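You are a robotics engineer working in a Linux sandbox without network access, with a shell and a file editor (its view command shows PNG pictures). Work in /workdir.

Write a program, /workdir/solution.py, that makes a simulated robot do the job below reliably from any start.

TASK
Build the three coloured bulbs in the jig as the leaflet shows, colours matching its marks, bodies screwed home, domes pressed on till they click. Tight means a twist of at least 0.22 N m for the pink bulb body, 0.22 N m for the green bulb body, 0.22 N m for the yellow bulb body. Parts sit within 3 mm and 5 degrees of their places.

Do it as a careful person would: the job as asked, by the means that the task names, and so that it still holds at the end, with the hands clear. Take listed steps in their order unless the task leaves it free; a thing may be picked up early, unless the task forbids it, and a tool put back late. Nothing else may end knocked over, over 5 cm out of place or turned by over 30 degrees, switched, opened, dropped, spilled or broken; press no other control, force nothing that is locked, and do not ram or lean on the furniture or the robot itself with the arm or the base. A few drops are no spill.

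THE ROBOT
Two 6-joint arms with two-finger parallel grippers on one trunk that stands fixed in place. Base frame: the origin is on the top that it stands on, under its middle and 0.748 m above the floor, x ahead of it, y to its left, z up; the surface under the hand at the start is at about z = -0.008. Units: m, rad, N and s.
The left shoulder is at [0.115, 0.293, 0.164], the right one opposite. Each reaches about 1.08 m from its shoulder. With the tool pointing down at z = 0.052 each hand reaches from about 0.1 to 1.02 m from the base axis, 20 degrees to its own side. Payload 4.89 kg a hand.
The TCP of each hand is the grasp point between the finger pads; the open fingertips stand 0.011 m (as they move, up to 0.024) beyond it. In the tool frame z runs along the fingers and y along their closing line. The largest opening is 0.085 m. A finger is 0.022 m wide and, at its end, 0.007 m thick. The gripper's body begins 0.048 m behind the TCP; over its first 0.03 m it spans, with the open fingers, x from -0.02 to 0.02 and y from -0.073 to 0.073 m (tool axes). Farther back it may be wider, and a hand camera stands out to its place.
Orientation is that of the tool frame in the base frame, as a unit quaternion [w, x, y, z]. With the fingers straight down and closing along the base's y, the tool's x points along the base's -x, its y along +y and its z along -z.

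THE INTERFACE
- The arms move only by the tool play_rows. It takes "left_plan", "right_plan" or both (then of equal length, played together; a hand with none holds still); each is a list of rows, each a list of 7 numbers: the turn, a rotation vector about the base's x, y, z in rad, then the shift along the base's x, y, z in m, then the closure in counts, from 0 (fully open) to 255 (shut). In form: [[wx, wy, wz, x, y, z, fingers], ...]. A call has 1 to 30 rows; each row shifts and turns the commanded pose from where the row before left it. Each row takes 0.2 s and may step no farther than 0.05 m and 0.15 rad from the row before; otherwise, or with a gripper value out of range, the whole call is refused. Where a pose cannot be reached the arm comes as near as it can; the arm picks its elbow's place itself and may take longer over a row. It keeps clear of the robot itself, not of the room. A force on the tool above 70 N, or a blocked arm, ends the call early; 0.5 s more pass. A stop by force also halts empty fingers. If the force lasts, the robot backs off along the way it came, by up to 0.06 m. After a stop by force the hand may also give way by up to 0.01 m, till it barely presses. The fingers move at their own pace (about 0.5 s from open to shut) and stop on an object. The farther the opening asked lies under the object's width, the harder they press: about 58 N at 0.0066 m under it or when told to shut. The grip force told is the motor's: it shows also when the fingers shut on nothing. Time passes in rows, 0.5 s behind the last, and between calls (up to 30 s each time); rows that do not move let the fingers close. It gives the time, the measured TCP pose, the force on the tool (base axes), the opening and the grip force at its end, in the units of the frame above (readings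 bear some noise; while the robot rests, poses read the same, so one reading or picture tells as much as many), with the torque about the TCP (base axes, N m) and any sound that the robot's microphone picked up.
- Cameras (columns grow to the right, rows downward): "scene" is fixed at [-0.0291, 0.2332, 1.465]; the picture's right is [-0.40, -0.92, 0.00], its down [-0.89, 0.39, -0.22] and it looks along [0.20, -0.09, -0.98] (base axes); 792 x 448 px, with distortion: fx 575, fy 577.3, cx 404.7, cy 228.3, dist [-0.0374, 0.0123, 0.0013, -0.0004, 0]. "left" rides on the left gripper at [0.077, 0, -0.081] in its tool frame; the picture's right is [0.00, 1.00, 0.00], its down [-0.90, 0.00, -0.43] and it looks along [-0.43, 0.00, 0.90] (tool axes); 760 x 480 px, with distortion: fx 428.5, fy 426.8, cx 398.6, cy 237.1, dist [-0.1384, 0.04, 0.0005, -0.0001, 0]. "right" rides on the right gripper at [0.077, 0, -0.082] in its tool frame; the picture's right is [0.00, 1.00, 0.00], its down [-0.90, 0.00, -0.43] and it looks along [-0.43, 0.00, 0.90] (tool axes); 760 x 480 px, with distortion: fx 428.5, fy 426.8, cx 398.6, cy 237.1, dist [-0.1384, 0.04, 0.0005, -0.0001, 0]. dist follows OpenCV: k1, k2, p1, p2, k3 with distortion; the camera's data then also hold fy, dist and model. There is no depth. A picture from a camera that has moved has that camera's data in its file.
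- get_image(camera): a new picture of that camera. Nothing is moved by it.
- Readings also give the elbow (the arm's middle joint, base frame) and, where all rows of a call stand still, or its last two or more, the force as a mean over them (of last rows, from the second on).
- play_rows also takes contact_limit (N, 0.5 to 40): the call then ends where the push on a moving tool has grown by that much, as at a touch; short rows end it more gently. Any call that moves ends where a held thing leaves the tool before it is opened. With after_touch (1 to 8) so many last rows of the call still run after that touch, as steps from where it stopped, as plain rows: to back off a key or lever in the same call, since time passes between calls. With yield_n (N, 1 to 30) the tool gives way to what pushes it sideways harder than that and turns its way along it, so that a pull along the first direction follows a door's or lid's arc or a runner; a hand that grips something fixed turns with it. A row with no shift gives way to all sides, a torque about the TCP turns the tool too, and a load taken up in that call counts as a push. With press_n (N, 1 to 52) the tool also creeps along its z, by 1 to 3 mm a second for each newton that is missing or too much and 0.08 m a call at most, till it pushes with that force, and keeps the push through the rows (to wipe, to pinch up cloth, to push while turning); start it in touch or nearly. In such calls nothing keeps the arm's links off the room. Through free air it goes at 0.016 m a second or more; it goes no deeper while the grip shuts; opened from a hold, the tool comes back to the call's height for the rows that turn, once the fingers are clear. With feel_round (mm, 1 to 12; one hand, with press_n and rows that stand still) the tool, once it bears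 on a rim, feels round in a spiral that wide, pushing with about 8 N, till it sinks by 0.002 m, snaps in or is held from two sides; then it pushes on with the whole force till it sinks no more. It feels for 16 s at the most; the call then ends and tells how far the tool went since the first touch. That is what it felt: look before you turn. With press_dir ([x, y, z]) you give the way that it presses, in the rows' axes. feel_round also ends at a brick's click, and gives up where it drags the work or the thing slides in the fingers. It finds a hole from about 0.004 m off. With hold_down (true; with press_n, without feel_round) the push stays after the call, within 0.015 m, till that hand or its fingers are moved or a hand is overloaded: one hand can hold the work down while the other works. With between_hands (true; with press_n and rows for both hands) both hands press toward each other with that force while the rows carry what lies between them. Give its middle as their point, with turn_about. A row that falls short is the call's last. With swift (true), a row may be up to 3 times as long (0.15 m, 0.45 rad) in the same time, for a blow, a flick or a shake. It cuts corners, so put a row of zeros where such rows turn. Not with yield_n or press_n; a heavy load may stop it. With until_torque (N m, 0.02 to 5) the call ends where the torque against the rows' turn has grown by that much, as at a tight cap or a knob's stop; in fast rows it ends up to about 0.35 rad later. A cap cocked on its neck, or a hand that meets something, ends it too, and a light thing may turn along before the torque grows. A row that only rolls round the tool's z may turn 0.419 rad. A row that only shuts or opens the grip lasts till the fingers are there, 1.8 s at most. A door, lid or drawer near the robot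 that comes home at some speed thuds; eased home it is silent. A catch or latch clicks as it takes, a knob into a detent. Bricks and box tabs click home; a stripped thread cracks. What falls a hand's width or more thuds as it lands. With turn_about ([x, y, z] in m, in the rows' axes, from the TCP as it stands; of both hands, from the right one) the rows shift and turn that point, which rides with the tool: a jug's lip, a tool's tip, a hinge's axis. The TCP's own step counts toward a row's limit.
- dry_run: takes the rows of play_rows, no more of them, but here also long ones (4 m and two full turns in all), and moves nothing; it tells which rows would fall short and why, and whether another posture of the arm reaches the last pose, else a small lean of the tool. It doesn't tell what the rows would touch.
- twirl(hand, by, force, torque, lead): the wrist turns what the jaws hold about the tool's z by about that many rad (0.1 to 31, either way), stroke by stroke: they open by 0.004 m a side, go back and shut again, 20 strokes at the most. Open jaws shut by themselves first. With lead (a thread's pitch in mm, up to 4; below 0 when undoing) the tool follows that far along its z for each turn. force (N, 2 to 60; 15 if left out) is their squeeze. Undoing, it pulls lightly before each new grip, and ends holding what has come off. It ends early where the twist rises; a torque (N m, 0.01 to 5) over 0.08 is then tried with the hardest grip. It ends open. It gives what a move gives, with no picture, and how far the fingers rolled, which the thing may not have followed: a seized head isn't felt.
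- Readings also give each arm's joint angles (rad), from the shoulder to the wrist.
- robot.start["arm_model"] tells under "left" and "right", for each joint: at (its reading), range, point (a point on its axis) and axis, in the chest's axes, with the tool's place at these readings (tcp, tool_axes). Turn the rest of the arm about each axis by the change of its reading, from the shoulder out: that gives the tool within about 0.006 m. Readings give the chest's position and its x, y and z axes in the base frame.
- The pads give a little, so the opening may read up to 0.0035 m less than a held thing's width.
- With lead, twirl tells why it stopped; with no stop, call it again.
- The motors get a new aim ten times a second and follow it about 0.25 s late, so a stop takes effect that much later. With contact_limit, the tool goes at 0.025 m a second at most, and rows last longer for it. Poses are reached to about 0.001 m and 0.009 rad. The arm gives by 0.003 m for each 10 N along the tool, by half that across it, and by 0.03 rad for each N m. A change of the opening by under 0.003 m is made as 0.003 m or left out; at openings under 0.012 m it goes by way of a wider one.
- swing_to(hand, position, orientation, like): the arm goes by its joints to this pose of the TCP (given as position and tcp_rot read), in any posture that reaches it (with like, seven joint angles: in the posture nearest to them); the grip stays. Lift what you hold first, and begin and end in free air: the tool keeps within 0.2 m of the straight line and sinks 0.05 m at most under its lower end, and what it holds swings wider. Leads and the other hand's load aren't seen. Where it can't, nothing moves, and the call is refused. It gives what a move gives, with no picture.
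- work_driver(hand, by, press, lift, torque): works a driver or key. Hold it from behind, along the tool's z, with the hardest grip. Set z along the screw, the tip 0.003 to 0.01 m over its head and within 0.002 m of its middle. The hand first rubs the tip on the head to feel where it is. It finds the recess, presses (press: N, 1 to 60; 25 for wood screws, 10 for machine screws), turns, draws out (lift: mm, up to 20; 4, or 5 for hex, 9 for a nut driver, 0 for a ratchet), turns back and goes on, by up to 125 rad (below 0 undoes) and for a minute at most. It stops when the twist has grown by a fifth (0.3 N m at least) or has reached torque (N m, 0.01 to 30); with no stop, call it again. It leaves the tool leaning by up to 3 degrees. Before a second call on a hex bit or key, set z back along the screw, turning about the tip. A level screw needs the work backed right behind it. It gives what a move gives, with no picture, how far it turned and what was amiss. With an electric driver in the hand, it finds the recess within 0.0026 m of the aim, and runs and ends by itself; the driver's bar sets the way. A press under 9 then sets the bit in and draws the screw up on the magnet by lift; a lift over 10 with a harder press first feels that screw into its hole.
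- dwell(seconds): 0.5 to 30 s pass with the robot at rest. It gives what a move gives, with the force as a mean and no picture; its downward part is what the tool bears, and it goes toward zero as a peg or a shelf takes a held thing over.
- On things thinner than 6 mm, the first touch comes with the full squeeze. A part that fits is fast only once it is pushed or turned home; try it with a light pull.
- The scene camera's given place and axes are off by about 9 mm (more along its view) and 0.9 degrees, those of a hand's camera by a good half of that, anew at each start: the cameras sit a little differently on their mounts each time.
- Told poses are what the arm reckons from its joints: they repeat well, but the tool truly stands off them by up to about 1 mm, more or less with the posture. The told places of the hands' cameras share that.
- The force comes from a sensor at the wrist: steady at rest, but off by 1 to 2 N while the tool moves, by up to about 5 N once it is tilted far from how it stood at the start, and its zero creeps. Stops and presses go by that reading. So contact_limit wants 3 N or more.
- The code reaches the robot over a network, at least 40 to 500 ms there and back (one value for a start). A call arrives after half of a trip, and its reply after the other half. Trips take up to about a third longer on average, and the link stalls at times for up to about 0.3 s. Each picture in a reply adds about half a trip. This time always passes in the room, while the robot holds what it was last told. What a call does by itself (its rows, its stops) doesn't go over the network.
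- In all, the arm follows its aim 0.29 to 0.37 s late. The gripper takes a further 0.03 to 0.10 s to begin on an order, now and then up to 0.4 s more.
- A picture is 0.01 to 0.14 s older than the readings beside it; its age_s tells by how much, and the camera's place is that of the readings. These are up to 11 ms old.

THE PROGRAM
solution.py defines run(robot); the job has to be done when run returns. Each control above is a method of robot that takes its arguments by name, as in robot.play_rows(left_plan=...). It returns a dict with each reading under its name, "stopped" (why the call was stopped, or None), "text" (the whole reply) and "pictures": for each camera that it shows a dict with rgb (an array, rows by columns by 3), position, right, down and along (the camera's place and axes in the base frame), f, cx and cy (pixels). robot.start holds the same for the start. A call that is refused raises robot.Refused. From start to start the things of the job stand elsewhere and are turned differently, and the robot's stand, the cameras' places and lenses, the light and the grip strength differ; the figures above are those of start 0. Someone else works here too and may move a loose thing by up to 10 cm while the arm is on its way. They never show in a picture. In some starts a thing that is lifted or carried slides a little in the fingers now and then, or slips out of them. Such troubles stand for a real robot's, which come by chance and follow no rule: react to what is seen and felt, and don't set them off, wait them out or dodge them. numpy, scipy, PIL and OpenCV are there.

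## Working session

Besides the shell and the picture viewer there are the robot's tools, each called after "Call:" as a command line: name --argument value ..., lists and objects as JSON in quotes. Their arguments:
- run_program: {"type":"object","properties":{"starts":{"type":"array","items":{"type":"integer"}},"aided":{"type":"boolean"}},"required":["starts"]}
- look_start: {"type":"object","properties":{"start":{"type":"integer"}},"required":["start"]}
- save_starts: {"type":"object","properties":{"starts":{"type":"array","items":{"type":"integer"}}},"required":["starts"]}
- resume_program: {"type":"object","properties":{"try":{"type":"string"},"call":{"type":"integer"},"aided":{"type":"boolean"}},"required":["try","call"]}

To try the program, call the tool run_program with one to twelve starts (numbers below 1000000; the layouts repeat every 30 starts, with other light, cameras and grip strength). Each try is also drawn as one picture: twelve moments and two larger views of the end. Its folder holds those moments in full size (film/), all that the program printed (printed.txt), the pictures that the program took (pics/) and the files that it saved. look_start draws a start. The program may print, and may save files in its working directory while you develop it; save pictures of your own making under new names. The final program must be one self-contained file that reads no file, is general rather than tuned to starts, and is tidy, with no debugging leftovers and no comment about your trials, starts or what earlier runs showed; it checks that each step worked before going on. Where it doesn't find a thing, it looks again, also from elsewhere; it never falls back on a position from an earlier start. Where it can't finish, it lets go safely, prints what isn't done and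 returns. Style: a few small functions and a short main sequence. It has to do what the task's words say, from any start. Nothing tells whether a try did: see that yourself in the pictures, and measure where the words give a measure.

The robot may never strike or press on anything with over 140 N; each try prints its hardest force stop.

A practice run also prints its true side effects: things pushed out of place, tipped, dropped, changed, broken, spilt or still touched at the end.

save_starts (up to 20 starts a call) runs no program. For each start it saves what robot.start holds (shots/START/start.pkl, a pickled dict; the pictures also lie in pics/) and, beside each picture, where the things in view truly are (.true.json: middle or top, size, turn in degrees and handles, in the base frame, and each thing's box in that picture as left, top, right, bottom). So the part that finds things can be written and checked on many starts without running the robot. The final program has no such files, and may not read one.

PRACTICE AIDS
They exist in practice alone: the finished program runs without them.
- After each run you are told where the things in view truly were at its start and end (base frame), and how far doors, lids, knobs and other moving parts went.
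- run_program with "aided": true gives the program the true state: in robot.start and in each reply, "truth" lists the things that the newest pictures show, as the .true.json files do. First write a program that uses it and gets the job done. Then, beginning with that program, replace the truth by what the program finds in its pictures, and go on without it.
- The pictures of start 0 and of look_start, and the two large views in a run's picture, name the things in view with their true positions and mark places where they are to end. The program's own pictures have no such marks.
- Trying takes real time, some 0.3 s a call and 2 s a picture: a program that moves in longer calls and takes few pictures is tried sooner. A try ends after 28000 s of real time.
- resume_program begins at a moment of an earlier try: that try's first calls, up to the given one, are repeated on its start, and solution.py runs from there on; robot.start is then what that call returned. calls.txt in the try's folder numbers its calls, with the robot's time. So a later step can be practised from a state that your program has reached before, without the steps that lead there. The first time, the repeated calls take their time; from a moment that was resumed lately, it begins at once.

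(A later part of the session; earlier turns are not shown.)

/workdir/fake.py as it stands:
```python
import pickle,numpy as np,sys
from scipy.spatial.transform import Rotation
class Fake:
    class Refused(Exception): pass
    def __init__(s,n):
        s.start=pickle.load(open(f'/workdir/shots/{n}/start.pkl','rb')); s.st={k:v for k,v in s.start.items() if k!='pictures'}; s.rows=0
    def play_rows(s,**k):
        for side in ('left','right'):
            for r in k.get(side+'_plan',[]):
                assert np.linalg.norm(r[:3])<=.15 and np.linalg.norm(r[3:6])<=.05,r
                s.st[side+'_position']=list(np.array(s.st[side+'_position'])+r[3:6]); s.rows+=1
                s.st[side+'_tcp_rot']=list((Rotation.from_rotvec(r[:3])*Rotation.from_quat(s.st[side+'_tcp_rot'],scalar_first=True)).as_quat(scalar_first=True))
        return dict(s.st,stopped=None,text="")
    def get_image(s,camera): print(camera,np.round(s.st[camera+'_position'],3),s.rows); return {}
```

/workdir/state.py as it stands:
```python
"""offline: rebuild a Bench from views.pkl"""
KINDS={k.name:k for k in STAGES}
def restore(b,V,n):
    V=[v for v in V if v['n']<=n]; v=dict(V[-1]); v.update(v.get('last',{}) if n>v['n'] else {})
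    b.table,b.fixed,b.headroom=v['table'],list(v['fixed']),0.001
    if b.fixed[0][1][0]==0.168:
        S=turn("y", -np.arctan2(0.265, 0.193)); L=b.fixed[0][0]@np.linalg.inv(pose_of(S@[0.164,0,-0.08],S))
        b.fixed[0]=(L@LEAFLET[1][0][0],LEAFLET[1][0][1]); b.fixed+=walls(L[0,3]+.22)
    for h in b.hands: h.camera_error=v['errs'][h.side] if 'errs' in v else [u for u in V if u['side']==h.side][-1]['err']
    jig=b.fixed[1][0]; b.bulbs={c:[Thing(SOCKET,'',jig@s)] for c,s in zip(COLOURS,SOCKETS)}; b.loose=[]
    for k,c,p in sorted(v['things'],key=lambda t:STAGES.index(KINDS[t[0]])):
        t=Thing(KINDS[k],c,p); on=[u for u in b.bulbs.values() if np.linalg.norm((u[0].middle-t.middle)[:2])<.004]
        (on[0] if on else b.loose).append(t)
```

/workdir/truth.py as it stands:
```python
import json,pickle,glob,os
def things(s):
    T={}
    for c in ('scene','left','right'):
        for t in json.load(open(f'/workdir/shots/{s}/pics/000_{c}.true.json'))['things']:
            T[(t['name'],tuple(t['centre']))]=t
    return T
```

```bash
cd /workdir && cat src/50_hand.py src/60_bench.py
```

```text
# ---------------------------------------------------------------- moving a hand

WIDE = 0.085
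PARKED = np.array([-2.75, -0.35, 1.95, 1.6, np.pi / 2, 0])


class Trouble(Exception):
    """A step did not work."""


def gap(centres, radii, other_centres, other_radii):
    apart = np.linalg.norm(centres[:, :, None] - other_centres[:, None], axis=-1)
    return (apart - radii[:, None] - other_radii).min((1, 2))


def viewpoint(point, heading, distance, tilt):
    """Tool pose whose camera looks at the point, facing the heading; a tilt of 0.44 looks straight down."""
    rotation = turn("z", heading) @ turn("y", tilt) @ DOWNWARD
    return pose_of(point - rotation @ (CAMERA_AT + CAMERA_ALONG * distance), rotation)


class Hand:
    def __init__(self, bench, side):
        self.bench, self.side = bench, side
        self.aim, self.free_moves = self.pose, 1
        self.closure = 0.0
        self.load = None            # the held thing, with its pose in the tool's frame
        self.grip = None            # by which it is held
        self.camera_error = np.zeros(6)

    def read(self, name):
        return np.array(self.bench.reading[f"{self.side}_{name}"])

    @property
    def pose(self):
        return pose_of(self.read("position"), Rotation.from_quat(np.roll(self.read("tcp_rot"), -1)).as_matrix())

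    @property
    def opening(self):
        return float(self.read("opening"))

    @property
    def other(self):
        return next(hand for hand in self.bench.hands if hand is not self)

    def balls(self, poses, opening):
        centres, radii = arm_balls(self.side, joints_for(self.side, poses)[0])
        hand = hand_balls(opening)
        return np.concatenate([centres, to_world(poses, hand[:, :3])], 1), np.r_[radii, hand[:, 3]]

    def clearance(self, poses, opening, load=None, ignore=(), other_at=None):
        """Room left round the arm, the hand and its load at each pose; below zero where the pose can't be taken."""
        room = np.full(len(poses), -1.0)
        usable = joints_for(self.side, poses)[1]
        if not usable.any():
            return room
        other_at = tool_pose(self.other.side, PARKED) if other_at is None else other_at
        centres, radii = self.balls(poses[usable], opening)
        gaps = [gap(centres[:, 25:], radii[25:], centres[:, :14], radii[:14]) - 0.02,
                gap(centres[:, -3:], radii[-3:], centres[:, 17:25], radii[17:25]) - 0.015,
                gap(centres[:, 6:], radii[6:], *self.other.balls(other_at[None], self.other.opening)) - 0.012]
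        centres, radii = centres[:, 6:], radii[6:] + 0.008 * (radii[6:] > 0.024)
        gaps.append(np.sign((centres[:, 8:, 2] - radii[8:]).min(1) - self.bench.table - self.bench.headroom))
        if load is not None:
            carried = to_world(poses[usable], load.hull())
            centres, radii = np.concatenate([centres, carried], 1), np.r_[radii, np.full(carried.shape[1], 0.002)]
        gaps += [(distance_to(solid, centres) - radii).min(1) for solid in self.bench.solids(ignore)]
        room[usable] = np.min(gaps, 0)
        return room

    def look(self):
        return View(self, self.bench.robot.get_image(camera=self.side)["pictures"][self.side])

    def play(self, poses, **options):
        """Run through the poses, one a row. Returns False if the move was stopped early."""
        for first in range(0, len(poses), 30):
            part = [self.aim, *poses[first:first + 30]]
            rows = [[*map(float, change_between(a, b)), self.closure] for a, b in zip(part, part[1:])]
            stopped = self.bench.play_rows(**{f"{self.side}_plan": rows}, **options)
            # Rows count from the commanded pose, which is not told: it is averaged from the measured ones.
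            miss = change_between(part[-1], self.pose)
            upset = stopped or np.linalg.norm(miss * [0.1, 0.1, 0.1, 1, 1, 1]) > 0.0025
            self.free_moves = 0 if upset else min(self.free_moves + 1, 5)
            self.aim = moved(part[-1], miss / max(self.free_moves, 1))
            if self.load and "left the tool" in (stopped or ""):
                raise Trouble(f"the {self.load.name} slipped out of the {self.side} hand")
            if stopped:
                return False
        return True

    def line(self, pose, step):
        change = change_between(self.aim, pose)
        count = int(max(np.linalg.norm(change[:3]) / 0.14, np.linalg.norm(change[3:]) / step)) + 1
        return [moved(self.aim, change * (i + 1) / count) for i in range(count)]

    def slide(self, pose, step=0.02):
        self.arrive(self.line(pose, step))

    def feel(self, pose, step=0.004, limit=5):
        """Move slowly in a straight line. Returns True if the hand touched something on the way."""
        return not self.play(self.line(pose, step), contact_limit=limit)

    def arrive(self, poses):
        if not self.play([*poses, poses[-1], poses[-1]]) or np.linalg.norm(self.pose[:3, 3] - poses[-1][:3, 3]) > 0.006:
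            raise Trouble(f"the {self.side} hand did not arrive: {self.bench.reading['stopped']}")

    def open_to(self, width):
        self.closure = float(np.clip(255 * (1 - width / WIDE), 0, 255))
        self.play([self.aim])

    def holds(self):
        return abs(self.opening - self.grip.width) < 0.005 and self.read("finger_force") > 3

    def close_on(self, grip):
        self.grip = grip
        self.open_to(grip.width - grip.squeeze)
        self.play([self.aim] * 2)
        if not self.holds():
            raise Trouble(f"the {self.side} fingers did not close on the part")

    def travel(self, goal):
        self.arrive(Router(self, goal).way())

    def rise(self):
        if self.aim[2, 3] < 0.16:
            with suppress(Trouble):
                self.travel(raised(self.aim, 0.17 - self.aim[2, 3]))

    def park(self):
        rest = tool_pose(self.side, PARKED)
        if np.linalg.norm(self.pose[:3, 3] - rest[:3, 3]) > 0.02:
            self.rise()
            self.travel(rest)

    def look_from(self, poses):
        """Views from those of the poses that the hand can get to."""
        views = []
        for pose in poses:
            if self.clearance(pose[None], self.opening)[0] > 0.012:
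                self.other.park()
                with suppress(Trouble):
                    self.travel(pose)
                    views.append(self.look())
        return views


class Router:
    """Finds a way for a hand that is clear of everything known."""

    def __init__(self, hand, goal):
        self.hand, self.ends = hand, np.array([hand.aim, goal])
        self.tight = np.maximum(self.room(self.ends), -0.01) - 0.003

    def joints(self, poses):
        return joints_for(self.hand.side, np.array(poses))[0]

    def room(self, poses):
        return self.hand.clearance(poses, self.hand.opening, self.hand.load, other_at=self.hand.other.pose)

    def sweep(self, stops):
        """Poses, a row apart, that join the stops with the joints turning evenly and the height changing evenly."""
        joints, poses = self.joints(stops), []
        for a, b, start, end in zip(joints, joints[1:], stops, stops[1:]):
            rough = tool_pose(self.hand.side, np.linspace(a, b, 9))
            changes = np.array([change_between(p, q) for p, q in zip(rough, rough[1:])]).reshape(-1, 2, 3)
            count = int(8 * (np.linalg.norm(changes, axis=2) / [0.135, 0.036]).max()) + 2
            leg = tool_pose(self.hand.side, np.linspace(a, b, count))
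            leg[:, 2, 3] = np.linspace(start[2, 3], end[2, 3], count)
            poses += [*leg[1:], leg[-1]]
        return np.array(poses)

    def clear(self, stops, margin):
        """Whether the way keeps the margin; near its ends it may be as tight as they are."""
        if not joints_for(self.hand.side, np.array(stops[1:]))[1].all():
            return False
        poses = self.sweep(stops)
        poses = np.array([moved(a, change_between(a, b) * share) for a, b in zip([stops[0], *poses], poses) for share in (0.5, 1)])
        away = np.linalg.norm(poses[:, None, :3, 3] - self.ends[:, :3, 3], axis=2)
        needed = np.minimum(margin, (self.tight + 0.15 * np.maximum(away - 0.03, 0)).min(1))
        return all((self.room(poses[i::4]) >= needed[i::4]).all() for i in (1, 3, 0, 2))

    def plain_routes(self):
        """Lists of stops from here to the goal: low ones first, and with the arm folded where it swings far."""
        here, goal = self.ends
        start, end = self.joints(self.ends)
        folded = [tool_pose(self.hand.side, [joints[0], *PARKED[1:5], joints[5]]) for joints in np.linspace(start, end, 7)]
        detours = [[], [folded[3]], [folded[1], folded[5]]]
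        for detour in detours[::-1] if abs(end[0] - start[0]) > 2 else detours:
            yield [here, *detour, goal]
            for height in (0.08, 0.11, 0.14, 0.17, 0.21, 0.26, 0.33, 0.42):
                up, down = ([raised(pose, height - pose[2, 3])] if pose[2, 3] < height else [] for pose in self.ends)
                yield [here, *up, *detour, *down, goal]

    def winding_route(self):
        """Stops found by growing trees of clear moves from both ends until they meet."""
        rng, trees = np.random.default_rng(0), [[[end]] for end in self.ends]
        middle = (self.joints(self.ends).mean(0) + PARKED * [0, 1, 1, 1, 1, 0]) / [1, 2, 2, 2, 2, 1]
        for i in range(400):
            target, grown = middle + rng.normal(size=6) * [0.9, 0.4, 0.4, 0.5, 0.2, 1], []
            for tree, stride in zip(trees[::1 - 2 * (i % 2)], (0.5, np.inf)):
                towards = target - self.joints([stops[-1] for stops in tree])
                lengths = np.linalg.norm(towards * [1, 1, 1, 0.7, 0.5, 0.3], axis=1)
                near = lengths.argmin()
                target = target - towards[near] * max(0, 1 - stride / lengths[near])
                stops = tree[near] + [tool_pose(self.hand.side, target)]
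                if not self.clear(stops[-2:], 0.004):
                    break
                tree.append(stops)
                grown.append(stops)
            if len(grown) == 2:
                return trees[0][-1] + trees[1][-1][-2::-1]
        raise Trouble(f"the {self.hand.side} arm finds no clear way")

    def way(self):
        if self.tight[1] < -0.005:
            raise Trouble(f"the {self.hand.side} hand has no room there")
        plain = (stops for margin in (0.015, 0.004) for stops in self.plain_routes() if self.clear(stops, margin))
        return self.sweep(next(plain, None) or self.winding_route())


# ---------------------------------------------------------------- what stands where

STAGES = (BODY, DRIVER, SINK, DISC, DOME)
PARTS = [(kind, colour, 1) for kind in (DOME, DISC, BODY) for colour in COLOURS] + [(DRIVER, "", 3), (SINK, "", 3)]
# Looks for the right hand: x and y of the point looked at, and the heading. The left hand mirrors them.
SURVEY = [(0.4, -0.55, -1.05), (0.35, -0.5, 1.75), (0.5, -0.15, 3.14), (0.35, -0.1, 1.57), (0.43, -0.05, 0),
          (0.15, 0.1, 0.52), (0, 0.25, 0)]
OUTSKIRTS = [(-0.17, -0.62, -2.4), (0.08, -0.7, -1.57), (0.4, -0.7, -0.7), (0.7, -0.5, 0), (0.3, -0.4, 0), (0.05, -0.12, 1.57)]
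SECOND_SURVEY = [(x + 0.03, y + 0.1, heading + 0.4) for x, y, heading in OUTSKIRTS + SURVEY]
JIG_LOOKS = [(-1.57, 0.75), (-1.57, 0.05), (0, 0), (0, 0.85), (1.57, 0.75), (1.57, 0.05), (3.14, 0), (3.14, 0.8)]


def walls(depth):
    return [(pose_of([depth + 1, 0, 0]), (1, 2, 2))] + [(pose_of([0, y, 0]), (2, 1, 2)) for y in (-2.02, 2.02)]


class Bench:
    def __init__(self, robot):
        self.robot, self.reading, self.replies = robot, robot.start, []
        self.hands = [Hand(self, "left"), Hand(self, "right")]
        self.knocks = 0
        self.table = -0.005
        self.headroom = 0.12        # kept over the table while its things are unknown
        self.fixed = [(pose_of([0.72, 0, 0.1]), (0.19, 0.52, 0.175))] + walls(0.76)
        self.loose = []
        self.bulbs = {}             # by colour: the socket and the parts built on it

    def play_rows(self, **arguments):
        try:
            self.reading = self.robot.play_rows(**arguments)
        except self.robot.Refused as refusal:
            raise Trouble(f"a move was refused: {refusal}") from refusal
        self.replies.append(self.reading["text"])
        self.knocks += "passed its limit" in (self.reading["stopped"] or "") and "contact_limit" not in arguments
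        return self.reading["stopped"]

    def things(self):
        return self.loose + [part for bulb in self.bulbs.values() for part in bulb[1:]]

    def around(self, thing):
        return [other for other in self.things() if other is not thing and np.linalg.norm(other.middle - thing.middle) < 0.12]

    def solids(self, ignore=()):
        return MAST + self.fixed + [solid for thing in self.things() if thing not in ignore for solid in thing.solids()]

    def survey(self, looks):
        return [view for hand in self.hands[::-1] for view in hand.look_from(
            MIRROR[hand.side] @ viewpoint(np.array([x, y, 0]), heading, 0.45, 0.3) @ MIRROR[hand.side] for x, y, heading in looks)]

    def look_round(self, point):
        """Views of a point from several sides."""
        views = []
        for distance, tilt, headings in ((0.33, 0, (-2.4, -0.8, 0.8, 2.4)), (0.36, 0.7, (-1.6, 0, 1.6, 3.1)), (0.42, -0.2, (-1.6, 0, 1.6, 3.1))):
            for hand in sorted(self.hands, key=lambda hand: np.linalg.norm(hand.pose[:3, 3] - point)):
                if sum(view.locate(point)[2] for view in views) < 3:
                    views += hand.look_from(viewpoint(point, heading, distance, tilt) for heading in headings)
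        return views

    def find_fixtures(self, views):
        jig, jig_score = find_fixture(JIG, views, self.table)
        rack, _ = find_fixture(RACK, views, self.table, lambda points: distance_to((jig, JIG[1][0][1]), points) > 0.03)
        leaflet, leaflet_score = find_fixture(LEAFLET, views, self.table, lambda points: distance_to((jig, (0.38, 1)), points) < 0)
        if min(jig_score, leaflet_score) < 0.55:
            raise Trouble("the jig or the leaflet is not to be seen")
        return leaflet, jig, rack

    def note_fixtures(self, *poses):
        self.fixed = [(pose @ part, half) for pose, (_, solids) in zip(poses, (LEAFLET, JIG, RACK)) for part, half in solids]
        self.fixed += walls(poses[0][0, 3] + 0.2)

    def explore(self):
        """Find the fixtures, set both cameras right on the jig, and find the parts."""
        for hand in self.hands:
            hand.slide(raised(hand.aim, 0.36 - hand.aim[2, 3]))
        views = self.survey(SURVEY)
        try:
            leaflet, jig, rack = self.find_fixtures(views)
        except Trouble:
            views += self.survey(SECOND_SURVEY)
            leaflet, jig, rack = self.find_fixtures(views)
        self.note_fixtures(leaflet, jig, rack)
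        for hand in self.hands:
            close = hand.look_from(jig @ viewpoint(UP * 0.02, heading, 0.29, tilt) for heading, tilt in JIG_LOOKS)
            jig = calibrate(hand, close + [view for view in views if view.hand is hand and view.locate(jig[:3, 3])[2]], jig)
            views += close
        for view in views:
            view.mount()
        self.table = leaflet[2, 3] = rack[2, 3] = jig[2, 3]
        self.note_fixtures(leaflet, jig, rack_by_rings(rack, views))
        self.bulbs = {mark_colour(jig @ socket, views): [Thing(SOCKET, "", jig @ socket)] for socket in SOCKETS}
        if len(self.bulbs) < len(SOCKETS):
            raise Trouble("the jig's marks can't be told apart")
        if self.notice(views):
            self.notice(views + self.survey(OUTSKIRTS))
        self.headroom = 0.001

    def possible(self, thing):
        x, y, z = thing.middle
        return (-0.15 < x < 0.9 and abs(y) < 0.9 and z > self.table and distance_to(self.fixed[0], thing.middle) > 0
                and not any(overlap(thing, other) for other in self.around(thing)))

    def missing(self, kind, colour, count):
        return count - sum(thing.kind is kind and thing.colour == colour for thing in self.things())

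    def notice(self, views):
        """Add the missing parts that the views show. Returns how many are still missing."""
        for kind, colour, count in PARTS:
            if self.missing(kind, colour, count):
                self.loose += find_parts(kind, colour, self.missing(kind, colour, count), views, self.table, self.possible)
        for thing in self.loose:
            if lean(thing.pose) < 0.1:
                height = thing.pose[2, 3] if thing.pose[2, 3] > self.table + 0.0035 else self.table
                thing.pose = pose_of([*thing.middle[:2], height])
        return sum(self.missing(*part) for part in PARTS)

    def seat(self, bulb, kind):
        """The pose of such a part when it is put on the bulb."""
        return pose_of([*bulb[:2][-1].pose[:2, 3], self.table + kind.seat])

    def notice_on_bulbs(self, lost, views):
        """Add the lost part if it lies on one of the bulbs."""
        found = []
        for bulb in self.bulbs.values():
            top = to_world(bulb[-1].pose, UP * bulb[-1].kind.height)
            found.append(part_near(lost.kind, lost.colour, top, views, top[2] - 0.02))
            if len(bulb) == STAGES.index(lost.kind) + 1:
                guesses = [replace(lost, pose=raised(self.seat(bulb, lost.kind), up)) for up in (-lost.kind.travel, 0.004, 0.012)]
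                found += [fitted(guess, views, FREE / 2, self.around(guess), reaches=(12, 8, 5, 3, 2)) for guess in guesses]
        found = [thing for thing in found if thing.score > 0.55 and (not lost.colour or shows(thing, lost.colour, views) > 0.2)
                 and not any(other.kind is lost.kind and overlap(thing, other) for other in self.things())]
        self.loose += sorted(found, key=lambda thing: thing.score)[-1:]

    def search(self, lost, point):
        """Look for a lost part round a point, then all over the table."""
        known, views = len(self.loose), self.look_round(point)
        self.notice(views)
        if len(self.loose) == known:
            views += self.look_round(self.bulbs[COLOURS[1]][0].middle + UP * 0.04)
            self.notice_on_bulbs(lost, views)
        for looks in (SURVEY, OUTSKIRTS):
            if len(self.loose) == known:
                views += self.survey(looks)
                self.notice(views)
```

```bash
cd /workdir && cat src/70_grasp.py src/80_job.py; cat build.sh dev.py
```

```text
# ---------------------------------------------------------------- picking up and setting down

HEADINGS = turn("z", np.arange(24) * np.pi / 12)
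UPSIDE_DOWN = 1.75


def grasp_poses(thing, grip, rotations, depth, table):
    """Tool poses with those rotations whose fingertips reach so deep past the grip, as far as they may."""
    across, along = rotations[..., 0], rotations[..., 2]
    tips = to_world(thing.pose, UP * grip.height) + along * depth
    floor = thing.pose[2, 3] + grip.lowest if lean(thing.pose) < 0.1 else table + 0.003
    lack = np.maximum(floor - tips[:, 2:] + 0.011 * abs(across[:, 2:]), 0)
    aside = across * np.clip(3 * lack * across[:, 2:], -0.006, 0.006)
    return pose_of(tips + aside + UP * (lack - aside[:, 2:]) - along * fingertip(grip.width), rotations)


def backed_off(poses, kind, extra=0.0):
    """The poses drawn back until the fingertips are clear of such a part."""
    return poses @ pose_of(-UP * (max(kind.height - kind.grips[0].lowest, kind.radius) + 0.012 + extra))


def grasps(thing, table):
    """Batches of grasps across the thing's axis, the best first: their merit, grip, tool poses and each pose's share of the merit."""
    slants = np.arange(0, min(lean(thing.pose) + 0.8, 3.15), np.pi / 20)
    best = lean(thing.pose) * (1 if lean(thing.pose) > UPSIDE_DOWN else 0.6)
    grips = thing.kind.grips if lean(thing.pose) < 0.1 else sorted(thing.kind.grips, key=lambda grip: -grip.width)
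    batches = [(np.exp(-(slant - best) ** 2) * (0.6 if slant else 1) * 0.4 ** rank * merit, grip, slant, depth)
               for rank, grip in enumerate(grips) for slant in slants for depth, merit in ((0.014, 1), (0.007, 0.8))]
    for merit, grip, slant, depth in sorted(batches, key=lambda batch: -batch[0]):
        rotations = np.vstack([thing.pose[:3, :3] @ HEADINGS @ turn("y", way) @ DOWNWARD for way in {slant, -slant}])
        poses = grasp_poses(thing, grip, rotations[(rotations[:, 2, 2] < -0.2) & (abs(rotations[:, 2, 1]) < 0.7)], depth, table)
        balls = hand_balls(grip.width)
        centres = to_local(thing.pose, to_world(poses, balls[:, :3]))
        fits = (thing.kind.distance(centres) > balls[:, 3] - 0.0027).all(1)
        stands = (centres[:, -9:, 2] > balls[-9:, 3] + 0.012).all(1) | (min(slant, best) > UPSIDE_DOWN)
        if fits.any():
            yield merit, grip, poses[fits], (np.where(stands, 1, 0.4) * (1 - poses[:, 2, 1] ** 2))[fits]


def plan_grasp(bench, thing, failed):
    """The hand, the grip, the tool's pose and the opening that leave the most room round the thing."""
    best = (0, None)
    for merit, grip, poses, shares in grasps(thing, bench.table):
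        if best[0] > merit:
            break
        merit *= shares * 0.3 ** sum(abs(poses[:, :3, 1] @ old[:3, 1]) > 0.9 for old in failed)
        for hand in bench.hands:
            stretch = np.linalg.norm(to_world(MIRROR[hand.side], thing.middle) - HUB)
            handy = 1 - 0.4 * max(stretch - 0.5, 0) - 0.01 * abs(joints_for(hand.side, poses)[0][:, 5])
            shut = hand.clearance(poses, grip.width, ignore=[thing])
            for play in (0.022, 0.012, 0.007) if shut.max() > 0 else ():
                room = np.min([shut] + [hand.clearance(stage, grip.width + play, ignore=[thing])
                                        for stage in (poses, poses @ pose_of(-UP * 0.016), backed_off(poses, thing.kind))], 0)
                worth = np.tanh(room / 0.006) * merit * handy * (0.56 + 20 * play)
                best = max(best, (worth.max(), (hand, grip, poses[worth.argmax()], grip.width + play)), key=lambda choice: choice[0])
    if best[1] is None:
        raise Trouble(f"no hand can get at the {thing.name}")
    return best[1]


def confirm(hand, thing, leeway):
    """Check in a new view that the thing is still in its place, and note that place exactly."""
    spread = ON_TABLE if lean(thing.pose) < 0.1 else [0.03, 0.03, 0.03, 0.005, 0.005, 0.001]
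    view = hand.look()
    seen = fitted(thing, [view], spread, hand.bench.around(thing), reaches=(12, 8, 5, 3, 2))
    if seen.score < 0.45 or np.linalg.norm(seen.middle - thing.middle) > leeway:
        raise Trouble(f"the {thing.name} is not where it was")
    thing.pose = seen.pose


def take_hold(hand, thing, grip, grasp, opening):
    grasp = np.linalg.inv(thing.pose) @ grasp
    hand.open_to(opening)
    hand.travel(backed_off(thing.pose @ grasp, thing.kind))
    confirm(hand, thing, 0.006)
    hand.slide(backed_off(thing.pose @ grasp, thing.kind, -0.004))
    if hand.feel(thing.pose @ grasp):
        raise Trouble(f"the fingers touched something beside the {thing.name}")
    confirm(hand, thing, 0.004)
    hand.close_on(grip)
    hand.load = replace(thing, pose=np.linalg.inv(hand.pose) @ thing.pose)
    hand.load.pose[1, 3] -= hand.load.middle[1]


def lift(hand):
    foot = (hand.pose @ hand.load.pose)[2, 3] - hand.bench.table
    if hand.feel(raised(hand.aim, 0.025 if foot < 0.02 else 0.045), 0.005, 25):
        raise Trouble(f"the {hand.load.name} does not come up")


def check_load(hand, view):
    """Measure how the held thing sits in the fingers."""
    tool, load = hand.pose, hand.load
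    held = replace(load, pose=tool @ load.pose)
    seen = fitted(held, [view], [0.005, 0.01, 1e-5, 0.002, 0.001, 0.0005], axes=tool[:3, :3])

    def slipped(rows):
        return tool @ pose_of(rows[..., :3], turn("y", rows[..., 3])) @ load.pose
    spread = np.array([0.004, 0.0005, 0.004, 0.1])
    best = climb(lambda rows: agreement(part_pattern(load.kind, load.colour), slipped(rows), [view]) - 0.005 * ((rows / spread) ** 2).sum(1),
                 np.random.default_rng(0).normal(size=(300, 4)) * spread * 1.5, spread)
    for start in (held, replace(load, pose=slipped(best))):
        other = fitted(start, [view], [0.03, 0.2, 1e-5, 0.006, 0.002, 0.006], axes=tool[:3, :3], reaches=(20, 12, 8, 5, 3, 2))
        seen = other if other.score > seen.score + (0.2 if load.kind is DOME else 0.07) else seen
    if seen.score < 0.4 or not hand.holds():
        raise Trouble(f"the {load.name} is not in the fingers as it should be")
    load.pose = np.linalg.inv(tool) @ seen.pose


def poses_over(hand, point, turns=HEADINGS, leaning=0.0):
    """Tool poses that stand the load on a point, upright or with so much lean."""
    axis = hand.load.pose[:3, 2]
    up = axis * np.cos(leaning) + unit(axis * axis[2] - UP) * np.sin(leaning)
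    rotations = turns @ Rotation.align_vectors(UP, hand.pose[:3, :3] @ up)[0].as_matrix() @ hand.pose[:3, :3]
    lowest = (hand.load.kind.corners @ [-np.sin(leaning), np.cos(leaning)]).min()
    return pose_of(point - UP * lowest - rotations @ hand.load.pose[:3, 3], rotations)


def let_go(hand, kind):
    hand.load = None
    hand.open_to(min(hand.opening + 0.012, WIDE))
    hand.slide(backed_off(hand.aim, kind, 0.01), 0.008)


def meeting_place(giver, holds):
    """A pose for the giver at which the other hand gets at the load with ease, and which of the holds that one takes."""
    def ease(hand, poses, other_at=None):
        return np.minimum(hand.clearance(poses, WIDE, other_at=other_at), 0.04) * np.sin(joints_for(hand.side, poses)[0][:, 4])
    places = pose_of([0.31, 0, 0.3], (HEADINGS[:, None] @ turn("y", np.pi / 2) @ HEADINGS[::2]).reshape(-1, 3, 3))
    offers = places @ np.linalg.inv(giver.load.pose)
    choices = [(min(own, ease(giver.other, place @ hold[None])[0], ease(giver.other, place @ raised(hold, 0.08)[None], offer)[0]), offer, hold)
               for place, offer, own in zip(places, offers, ease(giver, offers)) if own > 0 for hold in holds]
    return max(choices, key=lambda choice: choice[0])[1:]


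def hand_over(giver):
    """Pass a load that is held from its foot's side to the other hand, which takes it from the top."""
    taker, load, grip = giver.other, giver.load, giver.load.kind.grips[0]
    crosswise = turn("z", np.arctan2(load.pose[1, 1], load.pose[1, 0])) @ HEADINGS[::12] @ DOWNWARD
    offer, hold = meeting_place(giver, pose_of(UP * (grip.lowest + fingertip(grip.width)), crosswise))
    giver.travel(offer)
    check_load(giver, giver.look())
    thing = replace(load, pose=giver.pose @ load.pose)
    try:
        take_hold(taker, thing, grip, thing.pose @ hold, grip.width + 0.022)
    finally:
        spare = giver if taker.load else taker
        let_go(spare, load.kind)
        spare.park()
    return taker


def free_spot(hand):
    """The nearest roomy place on the table, the least lean that the load can be given there, and the tool's pose for it."""
    bench, kind = hand.bench, hand.load.kind
    spots = np.array([(x, y, bench.table) for x in np.arange(0.14, 0.56, 0.03) for y in np.arange(-0.57, 0.58, 0.03)
                      if np.hypot(x - HUB[0], abs(y) + HUB[1]) > 0.33])
    room = np.min([distance_to(solid, spots + UP * 0.02) for solid in bench.solids()], 0)
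    stretch = np.linalg.norm(to_world(MIRROR[hand.side], spots) - HUB, axis=1)
    cost = np.linalg.norm(spots - hand.pose[:3, 3], axis=1) - 10 * np.minimum(room, 0.075) + 3 * np.maximum(stretch, 0.75)
    for leaning in (0, 1.2) if kind.height > 2 * kind.radius else (0, 0.6, 0.8, 1.0, 1.2):
        for spot in spots[np.argsort(cost)[:60]]:
            poses = poses_over(hand, spot, leaning=leaning)
            room = np.min([hand.clearance(stage, hand.opening + 0.014, hand.load) for stage in
                           (poses, raised(poses, 0.02), backed_off(poses, kind, 0.01))], 0)
            if room.max() > 0.01:
                return spot, leaning, poses[(np.minimum(room, 0.02) + 0.001 * HEADINGS[:, 0, 0]).argmax()]
    raise Trouble(f"there is no place to set the {hand.load.name} down")


def set_down(hand):
    """Put the load on a free part of the table, as upright as the hand can."""
    if hand.load.pose[2, 2] > -np.cos(UPSIDE_DOWN):
        hand = hand_over(hand)
    spot, leaning, pose = free_spot(hand)
    hand.travel(raised(pose, 0.02))
    with suppress(Trouble):
        check_load(hand, hand.look())
    pose = poses_over(hand, spot, np.eye(3), leaning)
    hand.slide(raised(pose, 0.018), 0.005)
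    hand.feel(raised(pose, -0.001), 0.0015, 3)
    thing = replace(hand.load, pose=pose_of(spot))
    let_go(hand, thing.kind)
    if leaning:
        hand.bench.search(thing, spot)
    else:
        hand.bench.loose.append(thing)


# ---------------------------------------------------------------- building

PITCH, TIGHT = 0.0038, 0.34
FACET = np.pi / 5


def seat_of(hand, bulb, kind, view):
    """Where the view puts the foot of the next part on the bulb."""
    base = bulb[:2][-1]
    others = hand.bench.around(base) + [replace(hand.load, pose=hand.pose @ hand.load.pose)]
    seen = fitted(base, [view], [1e-5, 1e-5, 1e-5, 0.002, 0.002, 1e-5], others)
    if seen.score < 0.4 or np.linalg.norm(seen.middle - base.middle) > 0.004:
        raise Trouble(f"the {base.name} is not as it was")
    return np.r_[seen.pose[:2, 3], hand.bench.table + kind.seat]


def carry_to(hand, bulb):
    """Bring the load over the bulb, a little aside so that the camera sees both."""
    kind = hand.load.kind
    poses = poses_over(hand, bulb[0].pose[:3, 3] + UP * kind.seat)
    above = raised(poses, kind.entry + 0.018) @ pose_of([-0.012, 0, 0])
    room = np.minimum(hand.clearance(poses, hand.opening + 0.014, ignore=bulb), hand.clearance(above, hand.opening, hand.load))
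    roll, now = joints_for(hand.side, poses)[0][:, 5], joints_for(hand.side, hand.pose[None])[0][0, 5]
    hand.travel(above[(np.minimum(room, 0.012) - 0.0005 * abs(roll - now) - 0.001 * abs(roll)).argmax()])


def insert(hand, bulb):
    """Lower the load into its place until it rests there."""
    kind = hand.load.kind
    carry_to(hand, bulb)
    above = hand.aim
    for attempt in range(6):
        view = hand.look()
        check_load(hand, view)
        nudge = swept(np.array([0.0007 * max(attempt - 1, 0) ** 0.5, 0]), 2.4 * attempt)
        pose = poses_over(hand, seat_of(hand, bulb, kind, view) + nudge, np.eye(3))
        hand.slide(raised(pose, kind.entry + 0.004), 0.007)
        touched = hand.feel(raised(pose, 0.007), 0.004) or hand.feel(raised(pose, -0.004), 0.0015)
        if touched and abs(hand.pose[2, 3] - pose[2, 3]) < 0.003:
            return
        hand.slide(raised(pose, kind.entry + 0.004), 0.007)
        hand.slide(above, 0.007)
    raise Trouble(f"the {hand.load.name} does not go in")


def screw_home(hand):
    """Turn the held body clockwise, stroke by stroke, until it takes the full twist."""
    axis = (hand.pose @ hand.load.pose)[:3, 3]
    hand.load = None

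    def turned(angles, lead=PITCH):
        poses = pose_of(axis - np.outer(angles, UP) * lead / (2 * np.pi), turn("z", -angles)) @ pose_of(-axis) @ hand.aim
        return poses[np.cumprod(hand.clearance(poses, hand.grip.width + 0.014) > 0.002, dtype=bool)]

    careful = 0
    for _ in range(80):
        stroke = turned(np.arange(1, 48) * 0.12)
        if not len(stroke):
            hand.open_to(hand.grip.width + 0.014)
            back = turned(-np.arange(1, 46) * FACET / 5, 0)
            hand.arrive([hand.aim, *back[:len(back) // 5 * 5]])
            hand.close_on(hand.grip)
        elif not careful:
            careful = 0 if hand.play(stroke, until_torque=0.1) else 5
        else:
            hand.play(turned(np.full(4, 0.03)))
            twist = hand.read("ft_torque")[2]
            if twist > TIGHT and hand.play([hand.aim] * 2) and hand.read("ft_torque")[2] > TIGHT - 0.04:
                return
            careful = 5 if twist > 0.07 else careful - 1
    raise Trouble("the bulb body does not get tight")


def press_home(hand, dome, since):
    """Press on the dome's top with shut fingers, ever harder by the arm's give, until it has clicked."""
    def clicked():
        return any("snap" in text or "click" in text for text in hand.bench.replies[since:])
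    above, top = hand.aim, pose_of(to_world(dome.pose, UP * DOME.height) + UP * fingertip(0), hand.aim[:3, :3])
    hand.open_to(0)
    hand.slide(raised(top, 0.008), 0.005)
    touched = hand.feel(raised(top, -0.005), 0.0015, 3)
    rest = hand.aim
    for depth in (0.005, 0.008, 0.011, 0.014, 0.017, 0.02):
        if touched and not clicked():
            down = hand.line(raised(rest, -depth), 0.002)
            touched = hand.play([*down, down[-1], down[-1], *down[::-2], rest, rest])
    hand.slide(above, 0.008)
    hand.open_to(WIDE)
    if not clicked():
        raise Trouble(f"the {dome.name} does not click")


def check_built(hand, bulb, thing):
    """Look that the part sits in its place on the bulb, and note that place exactly."""
    thing.pose = raised(hand.bench.seat(bulb, thing.kind), -thing.kind.travel)
    seen = fitted(thing, [hand.look()], [0.02, 0.02, 1e-5, 0.002, 0.002, 0.001], hand.bench.around(thing))
    if seen.score < 0.4 or lean(seen.pose) > 0.08 or np.linalg.norm(seen.middle - thing.middle) > 0.003:
        raise Trouble(f"the {thing.name} does not sit right")
    thing.pose[:2, 3] = to_world(seen.pose, UP * thing.kind.height)[:2]


def in_place(bench, thing, bulb):
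    x, y, z = to_local(bench.seat(bulb, thing.kind), thing.pose[:3, 3])
    return np.hypot(x, y) < 0.003 and -0.003 - thing.kind.travel < z < 0.003 and lean(thing.pose) < 0.1


def choose(bench, kind, colour):
    """The loose part for a bulb that is nearest to it."""
    for looks in (SECOND_SURVEY, None):
        parts = [thing for thing in bench.loose if thing.kind is kind and thing.colour in (colour, "")]
        if parts:
            return min(parts, key=lambda thing: np.linalg.norm(thing.middle - bench.bulbs[colour][0].middle))
        if looks:
            bench.notice(bench.survey(looks))
    raise Trouble(f"no {kind.name} is to be found for the {colour} bulb")


def recover(hand, thing):
    """Empty the hand, take it out of the way and find the thing again."""
    bench, point = hand.bench, thing.middle
    if hand.load and hand.holds():
        with suppress(Trouble):
            return set_down(hand)
    if hand.aim[2, 3] < 0.16:
        let_go(hand, thing.kind)
    hand.load = None
    if thing in bench.loose:
        bench.loose.remove(thing)
        point = thing.middle
    else:
        point = np.r_[hand.pose[:2, 3], bench.table]
    hand.rise()
    bench.search(thing, point)


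def build(bench, kind, colour):
    """Put one part on a bulb and make it fast."""
    bulb, failed, since = bench.bulbs[colour], [], len(bench.replies)
    for _ in range(10):
        if bench.knocks > 1:
            raise Trouble("something unseen is in the arms' way")
        thing = choose(bench, kind, colour)
        hand, grip, grasp, opening = plan_grasp(bench, thing, failed)
        try:
            hand.other.park()
            take_hold(hand, thing, grip, grasp, opening)
            bench.loose.remove(thing)
            if not in_place(bench, thing, bulb):
                lift(hand)
                if hand.load.pose[2, 2] > -0.995 or grip is not kind.grips[0]:
                    set_down(hand)
                    continue
                insert(hand, bulb)
            if kind is BODY:
                screw_home(hand)
            let_go(hand, kind)
            check_built(hand, bulb, thing)
            if kind is DOME:
                press_home(hand, thing, since)
                check_built(hand, bulb, thing)
            return bulb.append(thing)
        except Trouble as trouble:
            print(f"Trying again: {trouble}.")
            failed.append(grasp)
            recover(hand, thing)
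    raise Trouble(f"the {kind.name} could not be put on the {colour} bulb")


def build_stage(bench, kind):
    """Add that kind of part to each bulb that is ready for it; parts that lie by the jig come first, while there is room."""
    lying = [thing.colour for thing in bench.loose if thing.kind is kind and lean(thing.pose) > 0.1]
    for colour in sorted(COLOURS, key=lambda colour: colour not in lying):
        if len(bench.bulbs[colour]) == STAGES.index(kind) + 1:
            try:
                build(bench, kind, colour)
            except Trouble as trouble:
                print(f"Giving up the {colour} bulb: {trouble}.")
                withdraw(bench)


def withdraw(bench):
    """Empty the hands and take them clear of the work."""
    for hand in bench.hands:
        with suppress(Trouble):
            if hand.load:
                set_down(hand)
        with suppress(Trouble):
            hand.park()


def run(robot):
    bench = Bench(robot)
    try:
        bench.explore()
        for kind in STAGES:
            build_stage(bench, kind)
    except Trouble as trouble:
        print(f"Giving up: {trouble}.")
    withdraw(bench)
    undone = [f"the {colour} bulb's {kind.name}" for colour in COLOURS for kind in STAGES[len(bench.bulbs.get(colour, [])[1:]):]]
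    print(f"Not done: {', '.join(undone)}." if undone else "All three bulbs are built.")
#!/bin/sh
cd /workdir; if [ "$1" = final ]; then cat src/*.py > solution.py; else cat src/*.py dev.py $1 > solution.py; fi; python -c "import ast;ast.parse(open('solution.py').read())" && wc -l solution.py


# ---- development logging (never part of the final file)
import time as _t, pickle as _p, traceback as _tb
_L=[]; _B=[None]; _V=[]
def _log(*a): _L.append(f"{_B[0].reading['t']:7.1f} c{_N[0]} "+' '.join(str(x) for x in a))
_N=[0]; _TR=[[]]
def _mm(v): return (np.asarray(v)*1000).round(1).tolist()
def _true(t):
    c=[u for u in _TR[0] if u['name']==t.name]
    if not c: return ''
    u=min(c,key=lambda u:np.linalg.norm(t.middle-u['centre'])); return f"| true {u['centre']} tilt {u['tilt']} err {_mm(t.middle-u['centre'])}"
def _wrap(name,fmt,owner=None):
    f=getattr(owner,name) if owner else globals()[name]
    def g(*a,**k):
        try: r=f(*a,**k)
        except Trouble as e:
            if not getattr(e,'told',0): e.told=1; _log('TROUBLE in',name,':',e,_S[-3:],[(h.pose[:3,3].round(3).tolist(),h.opening,float(h.read('finger_force'))) for h in _B[0].hands if h.pose[0,3]>-.15])
            raise
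        s=fmt(r,*a,**k)
        if s is not None: _log(name,s)
        return r
    setattr(owner,name,g) if owner else globals().__setitem__(name,g)
import sys as _s
def _fit(r,t,views,*a,**k):
    who=_s._getframe(2).f_code.co_name
    if who=='check_load': _S.append(f'{r.score:.2f}')
    elif who!='part_near': return f"{who} {t.name} sc {r.score:.2f} d {_mm(r.middle-t.middle)} lean {np.degrees(lean(r.pose)):.1f} {_true(r)}"
_S=[]
_wrap('fitted',_fit)
def _cl(r,h,v):
    t=replace(h.load,pose=h.pose@h.load.pose); s=f"{t.name} sc {' '.join(_S[-3:])} lean {np.degrees(lean(t.pose)):.1f} {h.opening} {h.read('finger_force')} {_true(t)}"; return s
_wrap('check_load',_cl)
_wrap('calibrate',lambda r,h,v,j:f"{h.side} {len(v)} {h.camera_error.round(4)} {r[:3,3].round(4)}")
_wrap('find_fixture',lambda r,f,v,*a:f"{r[0][:2,3].round(3)} {r[1]:.2f}" if len(v)>1 else None)
_wrap('find_parts',lambda r,k,c,*a:f"{c} {k.name} "+' '.join(f"{t.middle.round(3)} {np.degrees(lean(t.pose)):.0f} sc {t.score:.2f}" for t in r))
_wrap('plan_grasp',lambda r,b,t,*a:f"==== {t.name} {t.middle.round(3)} {r[0].side} tilt {np.degrees(np.arccos(np.clip(-r[2][2,2],-1,1))):.0f} open {r[3]:.3f}")
_wrap('feel',lambda r,h,p,*a,**k:f"{r} off {_mm(h.pose[:3,3]-p[:3,3])} F {h.read('force')}",Hand)
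_wrap('close_on',lambda r,h,*a:f"{h.opening} {h.read('finger_force')}",Hand)
_wrap('winding_route',lambda r,*a:len(r),Router)
_wrap('look',lambda r,h:_V.append(dict(n=_N[0],side=h.side,pose=h.pose,opening=h.opening,err=h.camera_error.copy(),errs={u.side:u.camera_error for u in h.bench.hands},truth=_TR[0],table=h.bench.table,things=[(t.kind.name,t.colour,t.pose.copy()) for t in h.bench.things()],load=h.load and (h.load.kind.name,h.load.colour,h.load.pose.copy()),fixed=h.bench.fixed)),Hand)
_wrap('screw_home',lambda r,h,*a:f"T {h.read('ft_torque')} F {h.read('force')}")
for _n in ('take_hold','lift','recover','insert','set_down','press_home','check_built','let_go'): _wrap(_n,lambda *a,**k:None)
_init=Bench.__init__
def _i(s,robot): _B[0]=s; _init(s,robot)
Bench.__init__=_i
_run=run
def run(robot):
    class R:
        def __getattr__(s,k):
            f=getattr(robot,k)
            if k not in('play_rows','get_image','dwell','dry_run'): return f
            def g(**kw):
                _N[0]+=1; r=f(**kw); _TR[0]=r.get('truth',_TR[0])
                if k=='play_rows':
                    sd='left' if 'left_plan' in kw else 'right'; tx=r['text']
                    if 'heard' in tx: _log('HEARD',tx[tx.index('heard'):][:50].split('\n')[0],len(kw[sd+'_plan']))
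                    if 'until_torque' in kw: _log('turn',len(kw[sd+'_plan']),(r['stopped'] or '')[:18],r[sd+'_ft_torque'],r[sd+'_force'])
                    elif _s._getframe(3).f_code.co_name=='screw_home': _L[-1]+=f" {r[sd+'_ft_torque'][2]}"
                    elif r['stopped'] and 'contact_limit' not in kw: _log('STOPPED',r['stopped'][:150])
                return r
            return g
    t0=_t.time()
    try: _run(R()); end='END'
    except Exception: end='CRASH '+_tb.format_exc()
    b=_B[0]; _V[-1].update(errs={u.side:u.camera_error for u in b.hands},last=dict(table=b.table,fixed=b.fixed,things=[(t.kind.name,t.colour,t.pose.copy()) for t in b.things()],hands={u.side:(u.pose,u.opening) for u in b.hands}))
    _log(end); open('log.txt','w').write('\n'.join(_L)); _p.dump(_V,open('views.pkl','wb'))
    LF=[t['centre'] for v in _V for t in v['truth'] if t['name']=='leaflet']
    print(end[-150:],'leaflet moved',np.ptp(LF,axis=0).max().round(3) if LF else '?',[len(b)-1 for b in _B[0].bulbs.values()],'cpu',round(_t.process_time()),'wall',round(_t.time()-t0))
```

```bash
cd /workdir; cat t_leaf.py; cat lg.sh; cat t_plan.py; ls runs | tail -40
```

```text
from t_plan import *
from truth import things
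def true_leaf(s):
    t=[t for k,t in things(s%30).items() if k[0]=='leaflet'][0]; a=np.radians(t['yaw']+90)
    return pose_of([*t['centre'][:2],-.005],turn('z',a))@pose_of([-.094,0,0])
def survey_views(run):
    V=pickle.load(open(f'runs/{run}/views.pkl','rb'))
    return [load(f,H(v['side']),v['opening']) for v,f in list(zip(V,pics(run)))[:14]]
if __name__=='__main__':
  for run in sys.argv[1:]:
    W=survey_views(run); T=true_leaf(int(run.split('start')[1])); p,s=find_fixture(LEAFLET,W,-.005)
    print(run[4:],((p-T)[:2,3]*1000).round(),round(yaw(p)-yaw(T)),'%.2f true %.2f'%(s,agreement(LEAFLET[0],T,W)),'2nd %.2f'%find_fixture(LEAFLET,W,-.005,lambda q:np.linalg.norm(q-T[:3,3],axis=1)>.16)[1],end=' | ')
#!/bin/sh
# lg.sh run [before] [after]
grep -B${2:-3} -A${3:-3} -E "TROUBLE|STOPPED" runs/$1/log.txt | sed -e 's/| true \[[^]]*\]//; s/(the readings.*measured one//; s/fitted //' | cut -c1-220
from lab import *
exec(open('state.py').read())
from fake import Fake
def bench(run,n=10**6):
    V=pickle.load(open(f'runs/{run}/views.pkl','rb')); f=Fake(0)
    for s in('left','right'):
        p=tool_pose(s,PARKED); f.start[s+'_position']=p[:3,3]; f.start[s+'_tcp_rot']=Rotation.from_matrix(p[:3,:3]).as_quat(scalar_first=True)
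    b=Bench(f); restore(b,V,n); return b,V
def plan(b,t):
    t0=time.time()
    try: h,gr,g,o=plan_grasp(b,t,[])
    except Trouble as e: return print(e)
    print(t.name,t.middle,h.side,'tool z',g[:3,2],'y',g[:3,1],'rel %.0f'%np.degrees(np.arccos(-g[:3,2]@t.pose[:3,2])),'open',round(o,4),'room',h.clearance(g[None],o,ignore=[t]),'%.1fs'%(time.time()-t0))
if __name__=='__main__':
    b,V=bench(sys.argv[1])
    for t in b.loose:
        if lean(t.pose)>.1: plan(b,t)
    for u in b.bulbs.values(): del u[1:]
    for t in b.loose:
        if lean(t.pose)>.1: plan(b,t)
def views_of(run,V,sel=None):
    err=V[-1].get('errs') or {s:[u for u in V if u['side']==s][-1]['err'] for s in('left','right')}; out=[]
    for i,(v,f) in enumerate(zip(V,pics(run))):
        if sel is None or sel(i,v):
            h=H(v['side']); h.camera_error=err[v['side']]; w=load(f,h,v['opening']); w.v=v; out.append(w)
    return out
002_start1
004_start0
005_start0
007_start0
008_start0
009_start0
010_start0
011_start4
012_start1
012_start2
012_start3
012_start5
012_start7
012_start8
013_start15
013_start20
013_start4
013_start9
014_start0
014_start9
015_start0
015_start3
015_start5
015_start9
016_start15
016_start20
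016_start3
016_start9
017_start11
017_start15
017_start17
017_start2
017_start20
017_start22
017_start4
017_start7
```

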